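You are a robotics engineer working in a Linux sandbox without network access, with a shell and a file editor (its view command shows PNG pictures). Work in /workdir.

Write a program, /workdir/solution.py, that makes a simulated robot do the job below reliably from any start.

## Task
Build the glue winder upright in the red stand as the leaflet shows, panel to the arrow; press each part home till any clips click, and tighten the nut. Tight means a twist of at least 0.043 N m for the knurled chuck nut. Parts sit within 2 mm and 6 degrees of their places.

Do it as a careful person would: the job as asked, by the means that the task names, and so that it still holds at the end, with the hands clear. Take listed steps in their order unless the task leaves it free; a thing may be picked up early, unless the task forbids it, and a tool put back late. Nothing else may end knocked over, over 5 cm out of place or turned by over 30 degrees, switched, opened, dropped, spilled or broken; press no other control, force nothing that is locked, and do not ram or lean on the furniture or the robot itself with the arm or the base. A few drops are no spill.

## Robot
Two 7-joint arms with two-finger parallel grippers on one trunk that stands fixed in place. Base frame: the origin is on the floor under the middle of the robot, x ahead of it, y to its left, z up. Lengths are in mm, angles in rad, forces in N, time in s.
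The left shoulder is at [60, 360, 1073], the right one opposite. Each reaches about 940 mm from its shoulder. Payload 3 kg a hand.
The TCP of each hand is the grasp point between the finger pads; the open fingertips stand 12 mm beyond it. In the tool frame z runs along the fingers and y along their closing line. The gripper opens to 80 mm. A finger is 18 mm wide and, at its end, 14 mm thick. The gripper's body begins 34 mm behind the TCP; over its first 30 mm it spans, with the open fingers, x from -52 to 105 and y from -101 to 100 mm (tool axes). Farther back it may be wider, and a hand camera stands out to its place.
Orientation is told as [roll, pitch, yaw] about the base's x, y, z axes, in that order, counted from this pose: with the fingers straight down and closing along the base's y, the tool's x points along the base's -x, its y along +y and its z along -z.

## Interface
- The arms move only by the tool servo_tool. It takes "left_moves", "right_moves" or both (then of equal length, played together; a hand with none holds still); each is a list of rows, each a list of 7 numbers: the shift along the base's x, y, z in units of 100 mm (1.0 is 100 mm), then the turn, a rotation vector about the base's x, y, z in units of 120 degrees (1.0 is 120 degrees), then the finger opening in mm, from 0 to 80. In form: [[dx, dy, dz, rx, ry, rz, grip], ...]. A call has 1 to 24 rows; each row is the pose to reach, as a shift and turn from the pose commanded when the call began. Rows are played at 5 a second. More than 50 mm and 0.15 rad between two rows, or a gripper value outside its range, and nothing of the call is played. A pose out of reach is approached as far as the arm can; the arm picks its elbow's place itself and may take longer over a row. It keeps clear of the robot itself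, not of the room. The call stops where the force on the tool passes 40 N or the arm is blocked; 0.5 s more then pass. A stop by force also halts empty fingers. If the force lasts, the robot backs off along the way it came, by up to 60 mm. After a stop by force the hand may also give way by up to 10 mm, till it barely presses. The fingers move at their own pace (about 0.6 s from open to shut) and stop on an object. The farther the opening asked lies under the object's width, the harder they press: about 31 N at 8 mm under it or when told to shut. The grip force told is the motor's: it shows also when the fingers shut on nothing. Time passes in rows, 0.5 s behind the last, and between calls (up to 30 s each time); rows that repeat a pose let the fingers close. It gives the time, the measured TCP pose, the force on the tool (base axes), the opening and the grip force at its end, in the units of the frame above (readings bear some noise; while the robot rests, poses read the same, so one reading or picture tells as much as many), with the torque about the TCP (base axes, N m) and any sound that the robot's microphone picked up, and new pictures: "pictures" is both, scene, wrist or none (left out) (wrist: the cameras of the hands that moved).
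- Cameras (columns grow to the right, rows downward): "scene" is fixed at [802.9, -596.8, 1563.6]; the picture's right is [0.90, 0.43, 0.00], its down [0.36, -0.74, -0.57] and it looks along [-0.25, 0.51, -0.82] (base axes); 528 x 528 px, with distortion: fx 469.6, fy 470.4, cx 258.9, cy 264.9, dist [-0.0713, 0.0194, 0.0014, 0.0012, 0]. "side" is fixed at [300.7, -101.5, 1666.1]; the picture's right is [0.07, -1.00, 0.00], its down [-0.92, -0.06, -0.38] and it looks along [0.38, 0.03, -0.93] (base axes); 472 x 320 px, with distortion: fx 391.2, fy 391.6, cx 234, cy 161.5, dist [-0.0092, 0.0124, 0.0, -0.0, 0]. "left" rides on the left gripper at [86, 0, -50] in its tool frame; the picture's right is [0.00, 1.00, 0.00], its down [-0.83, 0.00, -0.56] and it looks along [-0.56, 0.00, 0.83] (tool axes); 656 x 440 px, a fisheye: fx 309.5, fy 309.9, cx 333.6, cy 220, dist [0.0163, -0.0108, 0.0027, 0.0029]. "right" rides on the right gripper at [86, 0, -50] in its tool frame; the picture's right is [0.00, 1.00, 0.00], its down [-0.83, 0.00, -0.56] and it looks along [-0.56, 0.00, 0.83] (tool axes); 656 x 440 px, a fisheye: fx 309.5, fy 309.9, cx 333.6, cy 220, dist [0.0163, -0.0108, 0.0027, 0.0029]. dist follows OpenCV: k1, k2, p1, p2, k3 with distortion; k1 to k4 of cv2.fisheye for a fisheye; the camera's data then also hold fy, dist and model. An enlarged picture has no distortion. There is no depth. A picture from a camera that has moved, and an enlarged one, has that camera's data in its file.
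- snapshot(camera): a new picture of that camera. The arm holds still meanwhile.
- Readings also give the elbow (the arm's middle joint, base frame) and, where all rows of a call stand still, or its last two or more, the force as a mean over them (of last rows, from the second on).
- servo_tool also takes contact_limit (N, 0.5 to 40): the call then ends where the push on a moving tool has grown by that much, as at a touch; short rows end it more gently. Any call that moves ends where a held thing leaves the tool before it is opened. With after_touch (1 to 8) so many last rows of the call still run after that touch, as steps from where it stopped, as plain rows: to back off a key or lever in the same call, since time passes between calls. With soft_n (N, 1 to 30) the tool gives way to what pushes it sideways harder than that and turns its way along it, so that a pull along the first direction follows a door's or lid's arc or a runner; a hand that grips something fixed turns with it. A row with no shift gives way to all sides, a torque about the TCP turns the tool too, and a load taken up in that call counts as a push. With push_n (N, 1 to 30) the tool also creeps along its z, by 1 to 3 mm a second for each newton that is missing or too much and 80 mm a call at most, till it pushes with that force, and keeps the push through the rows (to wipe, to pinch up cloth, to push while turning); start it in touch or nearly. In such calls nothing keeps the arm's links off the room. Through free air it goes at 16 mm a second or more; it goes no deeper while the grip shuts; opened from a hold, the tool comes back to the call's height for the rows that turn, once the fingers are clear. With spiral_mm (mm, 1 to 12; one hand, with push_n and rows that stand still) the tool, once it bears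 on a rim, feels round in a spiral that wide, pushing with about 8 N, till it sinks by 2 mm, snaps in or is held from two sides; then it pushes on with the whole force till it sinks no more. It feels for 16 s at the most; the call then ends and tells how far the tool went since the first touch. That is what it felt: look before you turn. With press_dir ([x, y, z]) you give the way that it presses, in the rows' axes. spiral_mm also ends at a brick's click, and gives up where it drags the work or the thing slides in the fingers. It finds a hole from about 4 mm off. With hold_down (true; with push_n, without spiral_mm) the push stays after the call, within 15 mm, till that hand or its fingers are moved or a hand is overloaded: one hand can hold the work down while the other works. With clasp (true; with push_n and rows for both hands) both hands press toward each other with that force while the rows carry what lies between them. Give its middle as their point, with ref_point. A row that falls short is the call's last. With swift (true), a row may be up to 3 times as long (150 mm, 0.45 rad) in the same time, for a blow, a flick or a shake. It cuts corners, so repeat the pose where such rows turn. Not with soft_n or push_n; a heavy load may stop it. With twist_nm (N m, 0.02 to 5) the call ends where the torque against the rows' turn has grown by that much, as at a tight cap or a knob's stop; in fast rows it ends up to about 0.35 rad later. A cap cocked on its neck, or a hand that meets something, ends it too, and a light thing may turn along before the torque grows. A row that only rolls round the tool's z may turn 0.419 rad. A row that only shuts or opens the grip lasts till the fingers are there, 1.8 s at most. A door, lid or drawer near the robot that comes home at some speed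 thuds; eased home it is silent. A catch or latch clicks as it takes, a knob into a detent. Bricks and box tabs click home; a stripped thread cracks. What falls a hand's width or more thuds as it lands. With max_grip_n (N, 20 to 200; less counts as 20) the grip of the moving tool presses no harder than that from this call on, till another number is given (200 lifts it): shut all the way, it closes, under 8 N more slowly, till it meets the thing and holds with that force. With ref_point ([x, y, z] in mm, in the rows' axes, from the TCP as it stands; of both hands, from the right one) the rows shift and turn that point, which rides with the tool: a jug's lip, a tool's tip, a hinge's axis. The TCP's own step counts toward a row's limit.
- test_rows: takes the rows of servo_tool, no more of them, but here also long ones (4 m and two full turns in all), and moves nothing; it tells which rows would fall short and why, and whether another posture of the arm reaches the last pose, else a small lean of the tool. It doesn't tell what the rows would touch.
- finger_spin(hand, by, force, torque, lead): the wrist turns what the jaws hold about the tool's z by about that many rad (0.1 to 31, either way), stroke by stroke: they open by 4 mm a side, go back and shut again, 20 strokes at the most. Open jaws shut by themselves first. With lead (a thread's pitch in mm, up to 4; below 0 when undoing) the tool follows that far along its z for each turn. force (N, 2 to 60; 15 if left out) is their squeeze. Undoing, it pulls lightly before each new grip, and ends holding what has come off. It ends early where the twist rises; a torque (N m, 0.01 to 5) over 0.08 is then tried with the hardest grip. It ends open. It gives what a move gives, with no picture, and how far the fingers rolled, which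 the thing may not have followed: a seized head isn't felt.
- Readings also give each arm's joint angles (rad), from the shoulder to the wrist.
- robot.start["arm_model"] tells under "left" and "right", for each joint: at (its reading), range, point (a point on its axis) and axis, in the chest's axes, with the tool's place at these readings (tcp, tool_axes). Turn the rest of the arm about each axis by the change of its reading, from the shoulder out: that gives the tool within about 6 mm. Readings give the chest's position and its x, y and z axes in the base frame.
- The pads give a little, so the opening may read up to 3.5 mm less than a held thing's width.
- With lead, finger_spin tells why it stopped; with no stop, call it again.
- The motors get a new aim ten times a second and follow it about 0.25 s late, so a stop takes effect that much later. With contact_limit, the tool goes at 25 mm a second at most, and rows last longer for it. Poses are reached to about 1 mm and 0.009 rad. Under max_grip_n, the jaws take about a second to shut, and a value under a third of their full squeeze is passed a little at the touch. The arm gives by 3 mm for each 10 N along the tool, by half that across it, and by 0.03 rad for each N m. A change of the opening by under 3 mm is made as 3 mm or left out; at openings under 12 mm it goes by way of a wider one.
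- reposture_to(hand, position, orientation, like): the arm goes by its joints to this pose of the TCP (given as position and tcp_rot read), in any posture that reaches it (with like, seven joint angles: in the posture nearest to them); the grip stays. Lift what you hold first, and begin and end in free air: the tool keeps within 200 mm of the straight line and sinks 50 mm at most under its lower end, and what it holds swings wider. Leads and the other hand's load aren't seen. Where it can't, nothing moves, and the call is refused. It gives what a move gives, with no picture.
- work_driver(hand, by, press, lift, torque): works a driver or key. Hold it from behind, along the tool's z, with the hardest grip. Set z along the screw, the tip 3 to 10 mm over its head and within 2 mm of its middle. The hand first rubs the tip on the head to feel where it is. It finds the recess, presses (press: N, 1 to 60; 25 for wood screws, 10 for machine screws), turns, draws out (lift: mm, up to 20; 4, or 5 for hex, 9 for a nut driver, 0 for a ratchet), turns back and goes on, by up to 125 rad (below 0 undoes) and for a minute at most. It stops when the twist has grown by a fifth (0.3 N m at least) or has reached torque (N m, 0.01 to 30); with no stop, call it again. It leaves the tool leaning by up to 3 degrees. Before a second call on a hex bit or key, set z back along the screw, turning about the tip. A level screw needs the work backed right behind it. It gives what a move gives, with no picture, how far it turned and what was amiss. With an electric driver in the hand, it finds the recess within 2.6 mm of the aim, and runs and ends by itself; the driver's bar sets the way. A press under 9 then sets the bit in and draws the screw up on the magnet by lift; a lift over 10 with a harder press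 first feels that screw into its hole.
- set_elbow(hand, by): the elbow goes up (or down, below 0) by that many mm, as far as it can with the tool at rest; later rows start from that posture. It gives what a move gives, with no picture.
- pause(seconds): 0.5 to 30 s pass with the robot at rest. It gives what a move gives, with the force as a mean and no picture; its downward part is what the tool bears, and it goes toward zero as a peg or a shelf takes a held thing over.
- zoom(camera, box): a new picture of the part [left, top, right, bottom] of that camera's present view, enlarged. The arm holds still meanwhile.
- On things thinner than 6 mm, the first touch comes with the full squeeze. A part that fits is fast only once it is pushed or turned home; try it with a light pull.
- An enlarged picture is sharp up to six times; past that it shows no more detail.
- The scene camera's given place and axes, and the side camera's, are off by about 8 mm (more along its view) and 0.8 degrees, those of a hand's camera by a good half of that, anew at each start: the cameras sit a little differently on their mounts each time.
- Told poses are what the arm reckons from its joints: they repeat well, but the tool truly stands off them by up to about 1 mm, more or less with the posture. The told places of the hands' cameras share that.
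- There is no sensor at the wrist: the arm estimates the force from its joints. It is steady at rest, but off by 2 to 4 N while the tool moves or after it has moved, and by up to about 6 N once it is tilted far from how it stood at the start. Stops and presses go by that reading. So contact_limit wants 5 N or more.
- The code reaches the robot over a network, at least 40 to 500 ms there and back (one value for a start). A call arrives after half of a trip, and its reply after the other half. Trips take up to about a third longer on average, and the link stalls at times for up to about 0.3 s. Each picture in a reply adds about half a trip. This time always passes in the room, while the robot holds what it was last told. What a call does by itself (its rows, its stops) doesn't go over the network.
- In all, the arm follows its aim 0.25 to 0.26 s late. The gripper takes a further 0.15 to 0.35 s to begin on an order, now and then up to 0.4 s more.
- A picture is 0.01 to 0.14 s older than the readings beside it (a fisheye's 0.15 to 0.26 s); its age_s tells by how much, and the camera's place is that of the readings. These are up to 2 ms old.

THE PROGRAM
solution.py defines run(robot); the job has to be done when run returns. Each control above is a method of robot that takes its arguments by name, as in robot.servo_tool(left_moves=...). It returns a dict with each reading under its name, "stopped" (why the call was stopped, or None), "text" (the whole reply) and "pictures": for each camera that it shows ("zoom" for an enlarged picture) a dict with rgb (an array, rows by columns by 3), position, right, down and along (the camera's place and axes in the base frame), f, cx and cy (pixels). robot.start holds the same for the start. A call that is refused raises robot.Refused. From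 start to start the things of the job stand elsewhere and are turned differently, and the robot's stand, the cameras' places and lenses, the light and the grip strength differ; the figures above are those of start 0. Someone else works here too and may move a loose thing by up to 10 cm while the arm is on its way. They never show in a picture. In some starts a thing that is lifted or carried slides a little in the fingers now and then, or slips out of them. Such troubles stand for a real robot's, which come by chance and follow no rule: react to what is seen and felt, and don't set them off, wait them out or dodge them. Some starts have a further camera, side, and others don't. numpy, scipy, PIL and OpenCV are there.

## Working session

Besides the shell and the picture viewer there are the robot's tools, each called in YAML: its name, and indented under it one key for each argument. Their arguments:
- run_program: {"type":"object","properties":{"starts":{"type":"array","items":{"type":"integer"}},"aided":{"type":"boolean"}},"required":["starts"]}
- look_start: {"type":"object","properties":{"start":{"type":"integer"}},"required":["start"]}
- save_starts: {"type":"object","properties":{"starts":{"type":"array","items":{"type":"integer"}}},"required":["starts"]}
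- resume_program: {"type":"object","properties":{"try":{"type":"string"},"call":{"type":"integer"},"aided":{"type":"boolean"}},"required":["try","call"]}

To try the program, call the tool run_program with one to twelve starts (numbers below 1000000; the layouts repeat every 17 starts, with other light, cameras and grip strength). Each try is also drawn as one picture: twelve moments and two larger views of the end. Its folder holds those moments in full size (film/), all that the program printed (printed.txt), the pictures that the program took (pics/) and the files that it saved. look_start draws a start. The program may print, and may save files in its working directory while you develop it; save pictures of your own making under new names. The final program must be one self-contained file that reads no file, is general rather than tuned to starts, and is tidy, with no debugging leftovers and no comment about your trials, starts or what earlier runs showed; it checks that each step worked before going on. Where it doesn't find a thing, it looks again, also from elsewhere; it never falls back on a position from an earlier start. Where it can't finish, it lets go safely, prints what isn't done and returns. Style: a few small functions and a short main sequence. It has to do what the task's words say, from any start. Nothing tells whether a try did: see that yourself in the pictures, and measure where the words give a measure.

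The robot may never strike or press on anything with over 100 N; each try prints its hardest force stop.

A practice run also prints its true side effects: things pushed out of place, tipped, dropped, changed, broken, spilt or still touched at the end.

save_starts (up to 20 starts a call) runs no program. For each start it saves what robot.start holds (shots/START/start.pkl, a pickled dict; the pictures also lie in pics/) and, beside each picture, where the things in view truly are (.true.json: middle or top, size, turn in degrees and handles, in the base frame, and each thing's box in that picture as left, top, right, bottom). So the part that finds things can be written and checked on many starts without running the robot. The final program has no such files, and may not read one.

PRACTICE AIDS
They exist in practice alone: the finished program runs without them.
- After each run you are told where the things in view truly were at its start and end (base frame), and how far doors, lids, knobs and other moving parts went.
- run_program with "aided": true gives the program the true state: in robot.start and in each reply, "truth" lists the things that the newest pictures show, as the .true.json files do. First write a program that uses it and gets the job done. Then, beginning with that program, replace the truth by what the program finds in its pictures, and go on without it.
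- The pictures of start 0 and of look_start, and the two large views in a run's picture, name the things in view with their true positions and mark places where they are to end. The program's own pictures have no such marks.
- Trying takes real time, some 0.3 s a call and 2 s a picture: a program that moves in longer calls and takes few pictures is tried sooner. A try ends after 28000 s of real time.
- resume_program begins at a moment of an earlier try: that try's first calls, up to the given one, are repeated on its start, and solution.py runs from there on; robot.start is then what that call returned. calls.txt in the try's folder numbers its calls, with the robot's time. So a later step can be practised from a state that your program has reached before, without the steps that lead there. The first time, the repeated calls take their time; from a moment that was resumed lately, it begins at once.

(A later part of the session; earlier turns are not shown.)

run_program:
  starts: [107,108,110,111,112,122]

```text
start 107: the program ran to its end; ended at 1440 s after 724 calls; force stops 1, the hardest at 40 N; side effects: none; picture: runs/048_start107/film.png
truly, at the start (base frame, mm): tail piece middle [487.0, 325.0, 747.0], turned -68.0 degrees; blue contact board middle [468.0, 115.0, 754.0], turned -45.0 degrees; round cell middle [704.0, 197.0, 757.0], turned -123.0 degrees; green control board middle [509.0, 255.0, 754.0], turned -45.0 degrees; drive motor middle [533.0, 164.0, 756.0], turned -162.0 degrees; gearbox middle [717.0, 154.0, 761.0], turned -4.0 degrees; ball bearing middle [631.0, -48.0, 755.0], turned -45.0 degrees; winding rod middle [768.0, 89.0, 792.0], turned -45.0 degrees; cell sleeve middle [521.0, -50.0, 750.0], turned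 147.0 degrees; motor mount middle [536.0, 77.0, 747.0], turned -146.0 degrees; tool housing middle [626.0, 39.0, 757.0], turned 47.0 degrees; nose piece middle [680.0, -98.0, 756.0], turned -45.0 degrees; chuck body middle [383.0, 232.0, 746.0], turned -24.0 degrees; knurled chuck nut middle [786.0, 195.0, 748.0], turned -41.0 degrees; grey parts board middle [725.0, -4.0, 754.0], turned -45.0 degrees; leaflet middle [849.0, 327.0, 873.0], turned -49.0 degrees
truly, at the end (base frame, mm): tail piece middle [629.0, 113.0, 761.0], turned -46.0 degrees; blue contact board middle [629.0, 113.0, 763.0], turned -46.0 degrees; round cell middle [630.0, 114.0, 782.0], turned -62.0 degrees; green control board middle [629.0, 113.0, 800.0], turned -46.0 degrees; drive motor middle [629.0, 113.0, 819.0], turned 135.0 degrees; gearbox middle [629.0, 113.0, 845.0], turned -42.0 degrees; ball bearing middle [629.0, 113.0, 844.0], turned -66.0 degrees; winding rod middle [630.0, 113.0, 916.0], turned -93.0 degrees; cell sleeve middle [629.0, 113.0, 785.0], turned 134.0 degrees; motor mount middle [629.0, 113.0, 809.0], turned 133.0 degrees; tool housing middle [629.0, 113.0, 807.0], turned -46.0 degrees; nose piece middle [629.0, 113.0, 853.0], turned -46.0 degrees; chuck body middle [629.0, 113.0, 868.0], turned 62.0 degrees; knurled chuck nut middle [629.0, 113.0, 877.0], turned -140.0 degrees
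At 748 s: the left arm was stopped in row 17 (left hand): the held thing left the tool; the commanded pose is now the measured one.
At 1414 s: the rod doesn't stay upright.
The glue winder is built and its nut is tight.

start 108: the program ran to its end; ended at 1243 s after 645 calls; force stops 0; side effects: none; picture: runs/048_start108/film.png
truly, at the start (base frame, mm): tail piece middle [722.0, 161.0, 747.0], turned -152.0 degrees; blue contact board middle [503.0, 79.0, 754.0], turned -45.0 degrees; round cell middle [446.0, 236.0, 757.0], turned -7.0 degrees; green control board middle [544.0, 219.0, 754.0], turned -45.0 degrees; drive motor middle [624.0, 217.0, 756.0], turned -62.0 degrees; gearbox middle [597.0, -92.0, 761.0], turned 177.0 degrees; ball bearing middle [704.0, -77.0, 755.0], turned -47.0 degrees; collet middle [761.0, -71.0, 751.0], turned -3.0 degrees; winding rod middle [848.0, 54.0, 792.0], turned -47.0 degrees; cell sleeve middle [602.0, 18.0, 750.0], turned 44.0 degrees; motor mount middle [359.0, 138.0, 747.0], turned 100.0 degrees; tool housing middle [664.0, -173.0, 753.0], turned -132.0 degrees; nose piece middle [752.0, -128.0, 756.0], turned -47.0 degrees; chuck body middle [539.0, -36.0, 746.0], turned -138.0 degrees; knurled chuck nut middle [660.0, -18.0, 748.0], turned 172.0 degrees; grey parts board middle [548.0, 173.0, 746.0], turned -45.0 degrees
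truly, at the end (base frame, mm): tail piece middle [665.0, 78.0, 761.0], turned 134.0 degrees; blue contact board middle [665.0, 78.0, 763.0], turned -46.0 degrees; round cell middle [665.0, 78.0, 782.0], turned -30.0 degrees; green control board middle [665.0, 78.0, 800.0], turned -46.0 degrees; drive motor middle [665.0, 78.0, 819.0], turned -44.0 degrees; gearbox middle [665.0, 78.0, 845.0], turned 135.0 degrees; ball bearing middle [665.0, 78.0, 844.0], turned -46.0 degrees; winding rod middle [665.0, 77.0, 916.0], turned -45.0 degrees; cell sleeve middle [665.0, 78.0, 785.0], turned 134.0 degrees; motor mount middle [665.0, 78.0, 809.0], turned 134.0 degrees; tool housing middle [665.0, 78.0, 807.0], turned -46.0 degrees; nose piece middle [665.0, 78.0, 853.0], turned -46.0 degrees; chuck body middle [665.0, 77.0, 868.0], turned -124.0 degrees; knurled chuck nut middle [665.0, 77.0, 877.0], turned -172.0 degrees
The glue winder is built and its nut is tight.

start 110: the program ran to its end; ended at 1703 s after 830 calls; force stops 0; side effects: none; picture: runs/048_start110/film.png
truly, at the start (base frame, mm): tail piece middle [385.0, 26.0, 752.0], turned -16.0 degrees; blue contact board middle [433.0, -62.0, 754.0], turned -45.0 degrees; round cell middle [668.0, 23.0, 757.0], turned 84.0 degrees; green control board middle [474.0, 78.0, 754.0], turned -45.0 degrees; drive motor middle [524.0, 86.0, 756.0], turned 90.0 degrees; gearbox middle [630.0, -106.0, 761.0], turned -37.0 degrees; ball bearing middle [619.0, -230.0, 755.0], turned -42.0 degrees; collet middle [505.0, -241.0, 746.0], turned 70.0 degrees; winding rod middle [749.0, -87.0, 792.0], turned -42.0 degrees; cell sleeve middle [558.0, 152.0, 752.0], turned 66.0 degrees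; motor mount middle [354.0, 84.0, 747.0], turned -13.0 degrees; tool housing middle [598.0, 4.0, 757.0], turned 69.0 degrees; nose piece middle [671.0, -277.0, 756.0], turned -42.0 degrees; chuck body middle [343.0, -80.0, 746.0], turned -140.0 degrees; knurled chuck nut middle [505.0, -145.0, 748.0], turned 85.0 degrees; grey parts board middle [477.0, 32.0, 746.0], turned -45.0 degrees
truly, at the end (base frame, mm): tail piece middle [594.0, -63.0, 761.0], turned -46.0 degrees; blue contact board middle [594.0, -63.0, 763.0], turned -46.0 degrees; round cell middle [594.0, -63.0, 782.0], turned 17.0 degrees; green control board middle [594.0, -63.0, 800.0], turned -46.0 degrees; drive motor middle [594.0, -63.0, 819.0], turned 136.0 degrees; gearbox middle [594.0, -63.0, 845.0], turned -41.0 degrees; ball bearing middle [594.0, -63.0, 844.0], turned 29.0 degrees; collet middle [594.0, -63.0, 875.0], turned 39.0 degrees; winding rod middle [595.0, -63.0, 916.0], turned -16.0 degrees; cell sleeve middle [594.0, -63.0, 785.0], turned 134.0 degrees; motor mount middle [594.0, -63.0, 809.0], turned -46.0 degrees; tool housing middle [594.0, -63.0, 807.0], turned -46.0 degrees; nose piece middle [594.0, -63.0, 853.0], turned -46.0 degrees; chuck body middle [594.0, -63.0, 868.0], turned -120.0 degrees; knurled chuck nut middle [594.0, -63.0, 877.0], turned -109.0 degrees; door lever middle [644.0, 731.0, 1021.0], turned to -0.0 degrees (shut 0.0, open 40.0)
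truly, parts that move: door lever turns from 0 (shut) to 40 (open) degrees: -0 at the start, -0 to -0 on the way, -0 at the end
At 461 s: the cell sleeve doesn't go into the tail piece.
At 864 s: the right arm was stopped in row 4 (right hand): the held thing left the tool; the commanded pose is now the measured one.
The glue winder is built and its nut is tight.

start 111: the program ran to its end; ended at 1644 s after 797 calls; force stops 0; side effects: none; picture: runs/048_start111/film.png
truly, at the start (base frame, mm): tail piece middle [534.0, 313.0, 747.0], turned -28.0 degrees; blue contact board middle [480.0, 46.0, 754.0], turned -42.0 degrees; round cell middle [574.0, 56.0, 757.0], turned 145.0 degrees; green control board middle [514.0, 188.0, 754.0], turned -42.0 degrees; drive motor middle [540.0, -32.0, 751.0], turned 21.0 degrees; gearbox middle [725.0, 149.0, 761.0], turned -2.0 degrees; ball bearing middle [580.0, -147.0, 755.0], turned -45.0 degrees; collet middle [767.0, -239.0, 746.0], turned -70.0 degrees; winding rod middle [718.0, -11.0, 792.0], turned -45.0 degrees; cell sleeve middle [482.0, -68.0, 750.0], turned -16.0 degrees; motor mount middle [569.0, 226.0, 752.0], turned 170.0 degrees; tool housing middle [644.0, 132.0, 756.0], turned 55.0 degrees; nose piece middle [629.0, -197.0, 756.0], turned -45.0 degrees; chuck body middle [422.0, 10.0, 746.0], turned -119.0 degrees; knurled chuck nut middle [549.0, -73.0, 748.0], turned -180.0 degrees; grey parts board middle [520.0, 142.0, 746.0], turned -42.0 degrees
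truly, at the end (base frame, mm): tail piece middle [629.0, 43.0, 761.0], turned -46.0 degrees; blue contact board middle [629.0, 43.0, 763.0], turned -46.0 degrees; round cell middle [629.0, 43.0, 782.0], turned 166.0 degrees; green control board middle [629.0, 43.0, 800.0], turned -46.0 degrees; drive motor middle [629.0, 43.0, 819.0], turned -43.0 degrees; gearbox middle [629.0, 43.0, 845.0], turned 139.0 degrees; ball bearing middle [629.0, 42.0, 844.0], turned 6.0 degrees; collet middle [629.0, 43.0, 875.0], turned -73.0 degrees; winding rod middle [628.0, 43.0, 916.0], turned 12.0 degrees; cell sleeve middle [629.0, 43.0, 785.0], turned 134.0 degrees; motor mount middle [629.0, 43.0, 809.0], turned 134.0 degrees; tool housing middle [629.0, 43.0, 807.0], turned -46.0 degrees; nose piece middle [629.0, 43.0, 853.0], turned -46.0 degrees; chuck body middle [629.0, 43.0, 868.0], turned -118.0 degrees; knurled chuck nut middle [629.0, 43.0, 877.0], turned 135.0 degrees; door lever middle [679.0, 837.0, 1021.0], turned to -0.0 degrees (shut 0.0, open 40.0)
truly, parts that move: door lever turns from 0 (shut) to 40 (open) degrees: -0 at the start, -0 to -0 on the way, -0 at the end
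At 436 s: the left arm was stopped in row 6 (left hand): the held thing left the tool; the commanded pose is now the measured one.
At 1582 s: the rod doesn't stay upright.
The glue winder is built and its nut is tight.

start 112: the program ran to its end; ended at 1843 s after 889 calls; force stops 0; side effects: none; picture: runs/048_start112/film.png
truly, at the start (base frame, mm): tail piece middle [509.0, -210.0, 747.0], turned 49.0 degrees; blue contact board middle [472.0, -131.0, 754.0], turned -44.0 degrees; round cell middle [574.0, -226.0, 757.0], turned 92.0 degrees; green control board middle [510.0, 10.0, 754.0], turned -44.0 degrees; drive motor middle [688.0, 29.0, 751.0], turned -14.0 degrees; gearbox middle [420.0, 19.0, 761.0], turned 6.0 degrees; ball bearing middle [658.0, -269.0, 755.0], turned -43.0 degrees; winding rod middle [790.0, -127.0, 792.0], turned -43.0 degrees; cell sleeve middle [514.0, 150.0, 750.0], turned 176.0 degrees; motor mount middle [601.0, -35.0, 752.0], turned -33.0 degrees; tool housing middle [761.0, -79.0, 757.0], turned -95.0 degrees; nose piece middle [710.0, -317.0, 756.0], turned -43.0 degrees; chuck body middle [611.0, -250.0, 746.0], turned 89.0 degrees; knurled chuck nut middle [627.0, -333.0, 748.0], turned 73.0 degrees; grey parts board middle [515.0, -36.0, 746.0], turned -44.0 degrees; grey parts board middle [751.0, -221.0, 754.0], turned -43.0 degrees
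truly, at the end (base frame, mm): tail piece middle [629.0, -99.0, 761.0], turned 134.0 degrees; blue contact board middle [629.0, -99.0, 763.0], turned -46.0 degrees; round cell middle [629.0, -99.0, 782.0], turned 55.0 degrees; green control board middle [629.0, -99.0, 800.0], turned -46.0 degrees; drive motor middle [629.0, -99.0, 819.0], turned -44.0 degrees; gearbox middle [629.0, -99.0, 845.0], turned -42.0 degrees; ball bearing middle [629.0, -99.0, 844.0], turned 53.0 degrees; winding rod middle [630.0, -99.0, 916.0], turned -18.0 degrees; cell sleeve middle [629.0, -99.0, 785.0], turned -46.0 degrees; motor mount middle [629.0, -99.0, 809.0], turned 134.0 degrees; tool housing middle [629.0, -99.0, 807.0], turned -46.0 degrees; nose piece middle [629.0, -99.0, 853.0], turned -46.0 degrees; chuck body middle [629.0, -99.0, 868.0], turned -173.0 degrees; knurled chuck nut middle [629.0, -99.0, 877.0], turned 154.0 degrees; door lever middle [679.0, 695.0, 1021.0], turned to -0.0 degrees (shut 0.0, open 40.0); door middle [475.0, 899.0, 999.0], turned to 0.0 degrees (shut 0.0, open 100.0)
truly, parts that move: door lever turns from 0 (shut) to 40 (open) degrees: -0 at the start, -0 to -0 on the way, -0 at the end; door turns from 0 (shut) to 100 (open) degrees: 0 at the start, 0 to 0 on the way, 0 at the end
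At 191 s: the right arm was stopped in row 16 (right hand): the held thing left the tool; the commanded pose is now the measured one.
At 975 s: something is in the way of the right hand.
At 994 s: something is in the way of the right hand.
At 1612 s: the rod doesn't stay upright.
At 1766 s: the rod doesn't stay upright.
The glue winder is built and its nut is tight.

start 122: the program ran to its end; ended at 1688 s after 813 calls; force stops 0; side effects: none; picture: runs/048_start122/film.png
truly, at the start (base frame, mm): tail piece middle [623.0, 192.0, 747.0], turned 74.0 degrees; blue contact board middle [433.0, 9.0, 754.0], turned -45.0 degrees; round cell middle [594.0, -247.0, 757.0], turned 26.0 degrees; green control board middle [474.0, 149.0, 754.0], turned -45.0 degrees; drive motor middle [455.0, 205.0, 751.0], turned 24.0 degrees; gearbox middle [357.0, 136.0, 761.0], turned -142.0 degrees; ball bearing middle [595.0, -154.0, 755.0], turned -45.0 degrees; collet middle [360.0, -42.0, 746.0], turned 24.0 degrees; winding rod middle [733.0, -17.0, 792.0], turned -45.0 degrees; cell sleeve middle [513.0, 4.0, 750.0], turned -36.0 degrees; motor mount middle [394.0, -71.0, 747.0], turned -41.0 degrees; tool housing middle [508.0, -63.0, 753.0], turned -56.0 degrees; nose piece middle [645.0, -203.0, 756.0], turned -45.0 degrees; chuck body middle [479.0, -157.0, 746.0], turned 120.0 degrees; knurled chuck nut middle [876.0, -23.0, 748.0], turned 10.0 degrees; leaflet middle [790.0, 236.0, 873.0], turned -49.0 degrees
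truly, at the end (base frame, mm): tail piece middle [594.0, 7.0, 761.0], turned 134.0 degrees; blue contact board middle [594.0, 8.0, 763.0], turned -46.0 degrees; round cell middle [593.0, 7.0, 782.0], turned 2.0 degrees; green control board middle [594.0, 7.0, 800.0], turned -46.0 degrees; drive motor middle [594.0, 7.0, 819.0], turned -44.0 degrees; gearbox middle [594.0, 7.0, 845.0], turned -42.0 degrees; ball bearing middle [594.0, 8.0, 844.0], turned -44.0 degrees; collet middle [595.0, 8.0, 875.0], turned 15.0 degrees; winding rod middle [595.0, 8.0, 916.0], turned 18.0 degrees; cell sleeve middle [594.0, 7.0, 785.0], turned 134.0 degrees; motor mount middle [594.0, 7.0, 809.0], turned -47.0 degrees; tool housing middle [594.0, 7.0, 807.0], turned -46.0 degrees; nose piece middle [594.0, 7.0, 853.0], turned -46.0 degrees; chuck body middle [594.0, 7.0, 868.0], turned -120.0 degrees; knurled chuck nut middle [594.0, 8.0, 877.0], turned 177.0 degrees
At 661 s: something is in the way of the left hand.
At 1242 s: the right hand doesn't get clear.
At 1292 s: the nut isn't tight.
At 1628 s: the rod doesn't stay upright.
The glue winder is built and its nut is tight.
```

```bash
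cd /workdir; cmp solution.py runs/048_start122/solution.py && echo same; grep -nE "note\(|open\(|pickle|truth" solution.py | head; ls runs/048_start107/film; python3 - <<'E'
from PIL import Image
import glob
ims=[]
for s in (107,108,110,111,112,122):
    im=Image.open(f'runs/048_start{s}/film.png').convert('RGB'); ims.append(im)
print(ims[0].size)
E
```

```text
same
00_0s.png
01_38s.png
02_80s.png
03_169s.png
04_247s.png
05_344s.png
06_477s.png
07_666s.png
08_870s.png
09_1075s.png
10_1261s.png
11_1440s.png
(1280, 1000)
```

View /workdir/runs/048_start122/film.png

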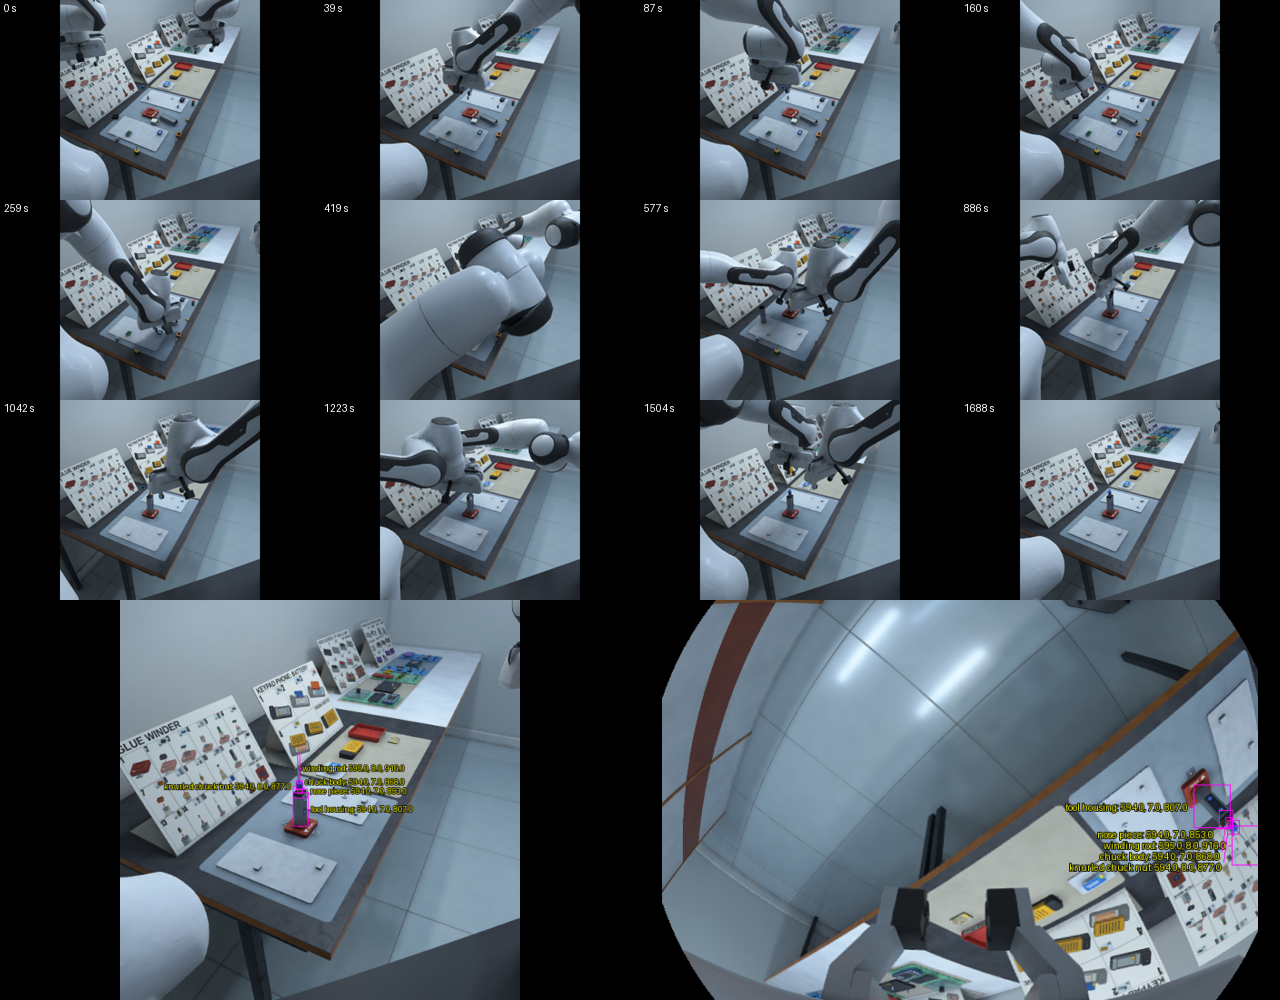

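```bash
cd /workdir; python3 - <<'E'
from PIL import Image, ImageDraw
import glob
S=(107,108,110,111,112,122)
M=Image.new('RGB',(6*300,400+600))
for i,s in enumerate(S):
    im=Image.open(f'runs/048_start{s}/film.png').convert('RGB')
    M.paste(im.crop((120,600,520,1000)).resize((300,300)),(i*300,0))
    z=sorted(glob.glob(f'runs/048_start{s}/pics/*_zoom.png'))[-2:]
    for j,f in enumerate(z): M.paste(Image.open(f).convert('RGB').resize((300,300)),(i*300,320+j*310))
    ImageDraw.Draw(M).text((i*300+5,303),str(s),fill='white')
M.crop((0,0,1800,940)).save('/tmp/ends048.png')
E
```

```text
(no output)
```

View /tmp/ends048.png

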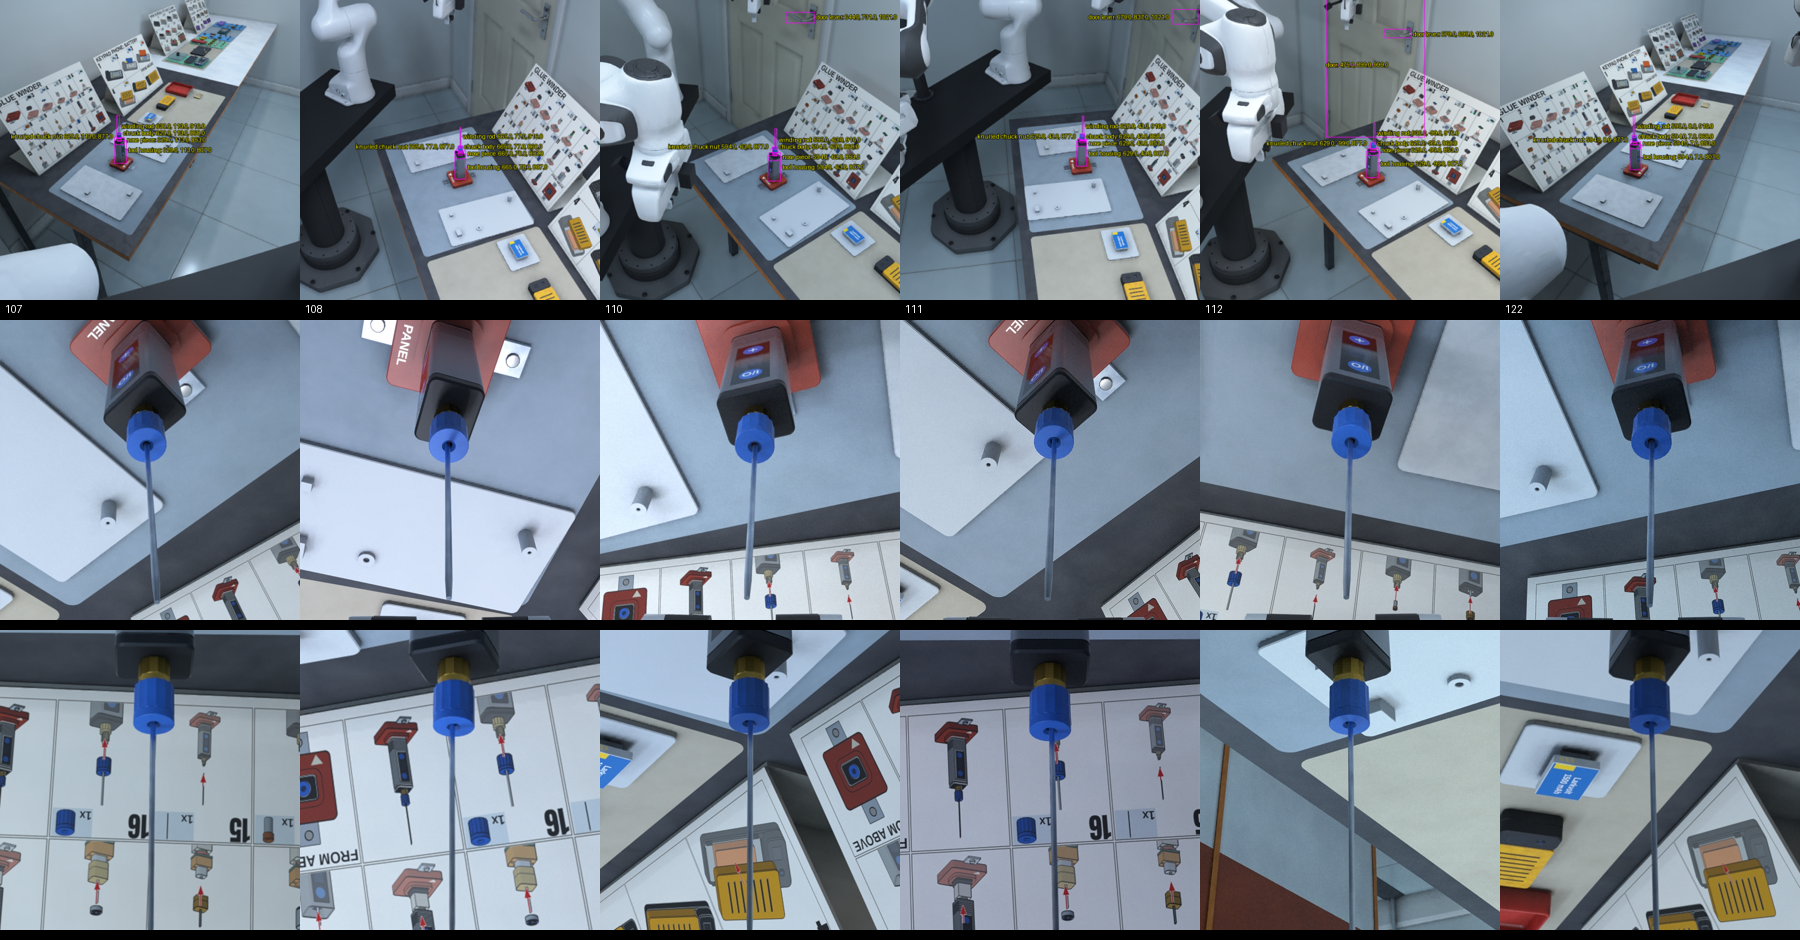

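```bash
cd /workdir; python3 - <<'E'
from PIL import Image, ImageDraw
import glob
S=(107,108,112)
M=Image.new('RGB',(12*150,6*150))
for i,s in enumerate(S):
    z=sorted(glob.glob(f'runs/048_start{s}/pics/*_zoom.png'))
    lo,hi={107:(-72,-24),108:(-54,-6),112:(-92,-44)}[s]
    for j,f in enumerate(z[lo:hi:2]):
        im=Image.open(f).convert('RGB').resize((150,150)); ImageDraw.Draw(im).text((2,2),f'{s} '+f.split('/')[-1][:3],fill='yellow')
        M.paste(im,(j%12*150,(2*i+j//12)*150))
M.save('/tmp/collet048.png')
E
```

```text
(no output)
```

View /tmp/collet048.png

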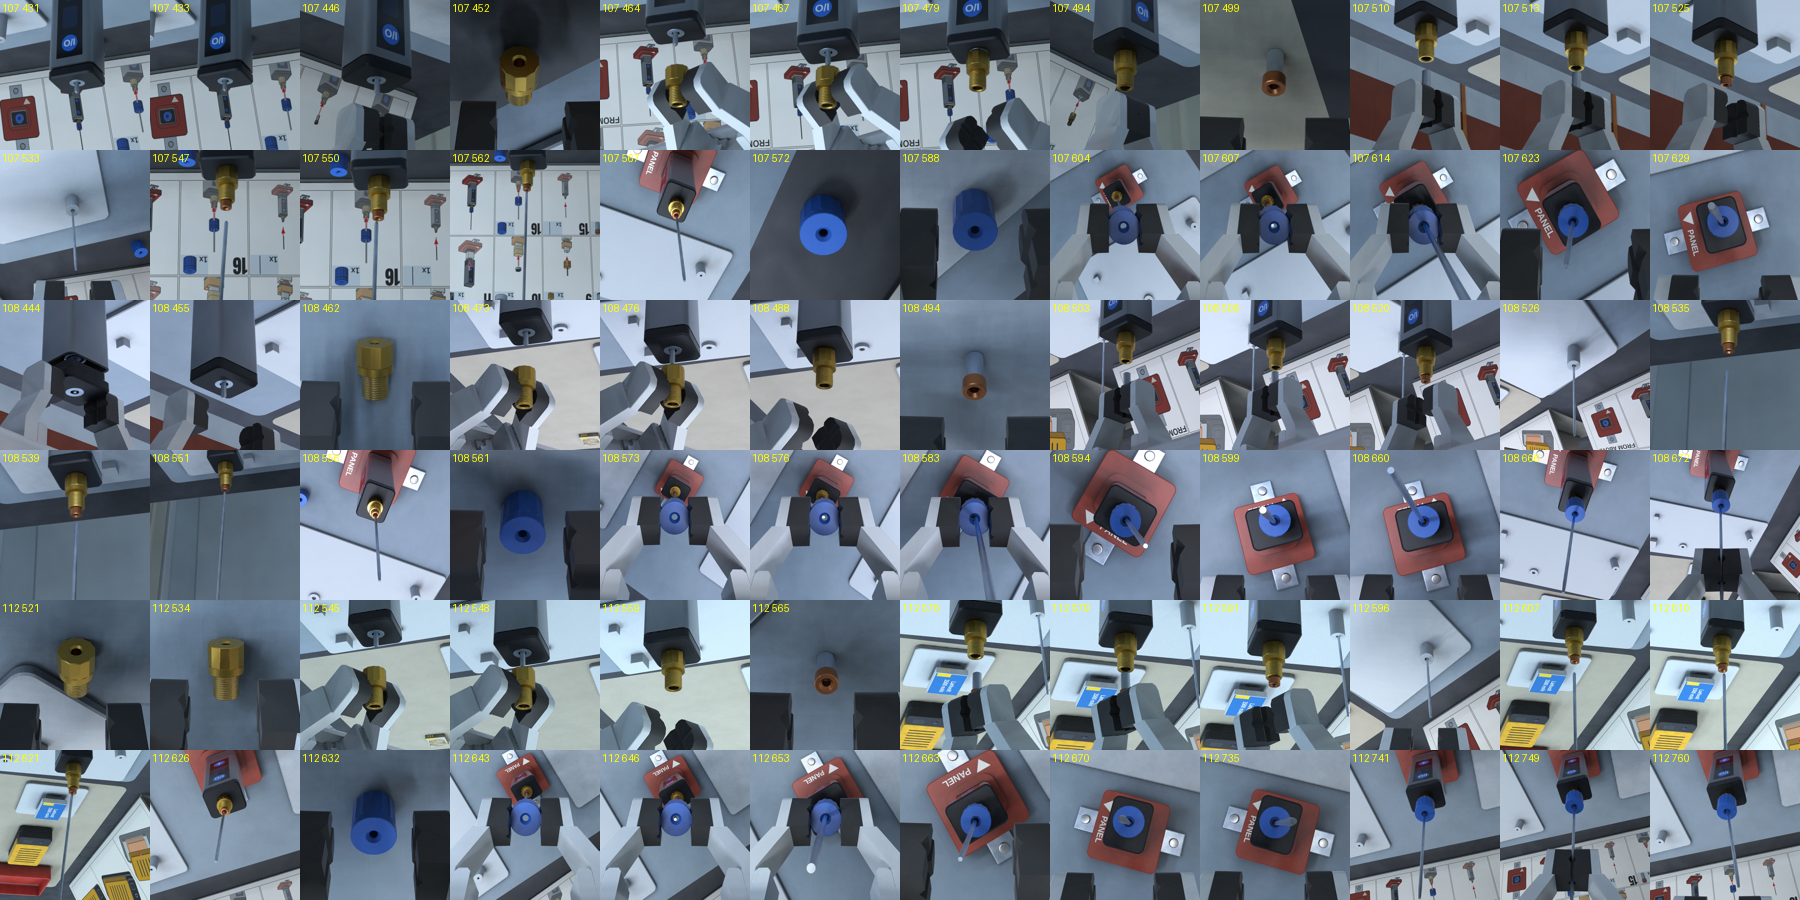

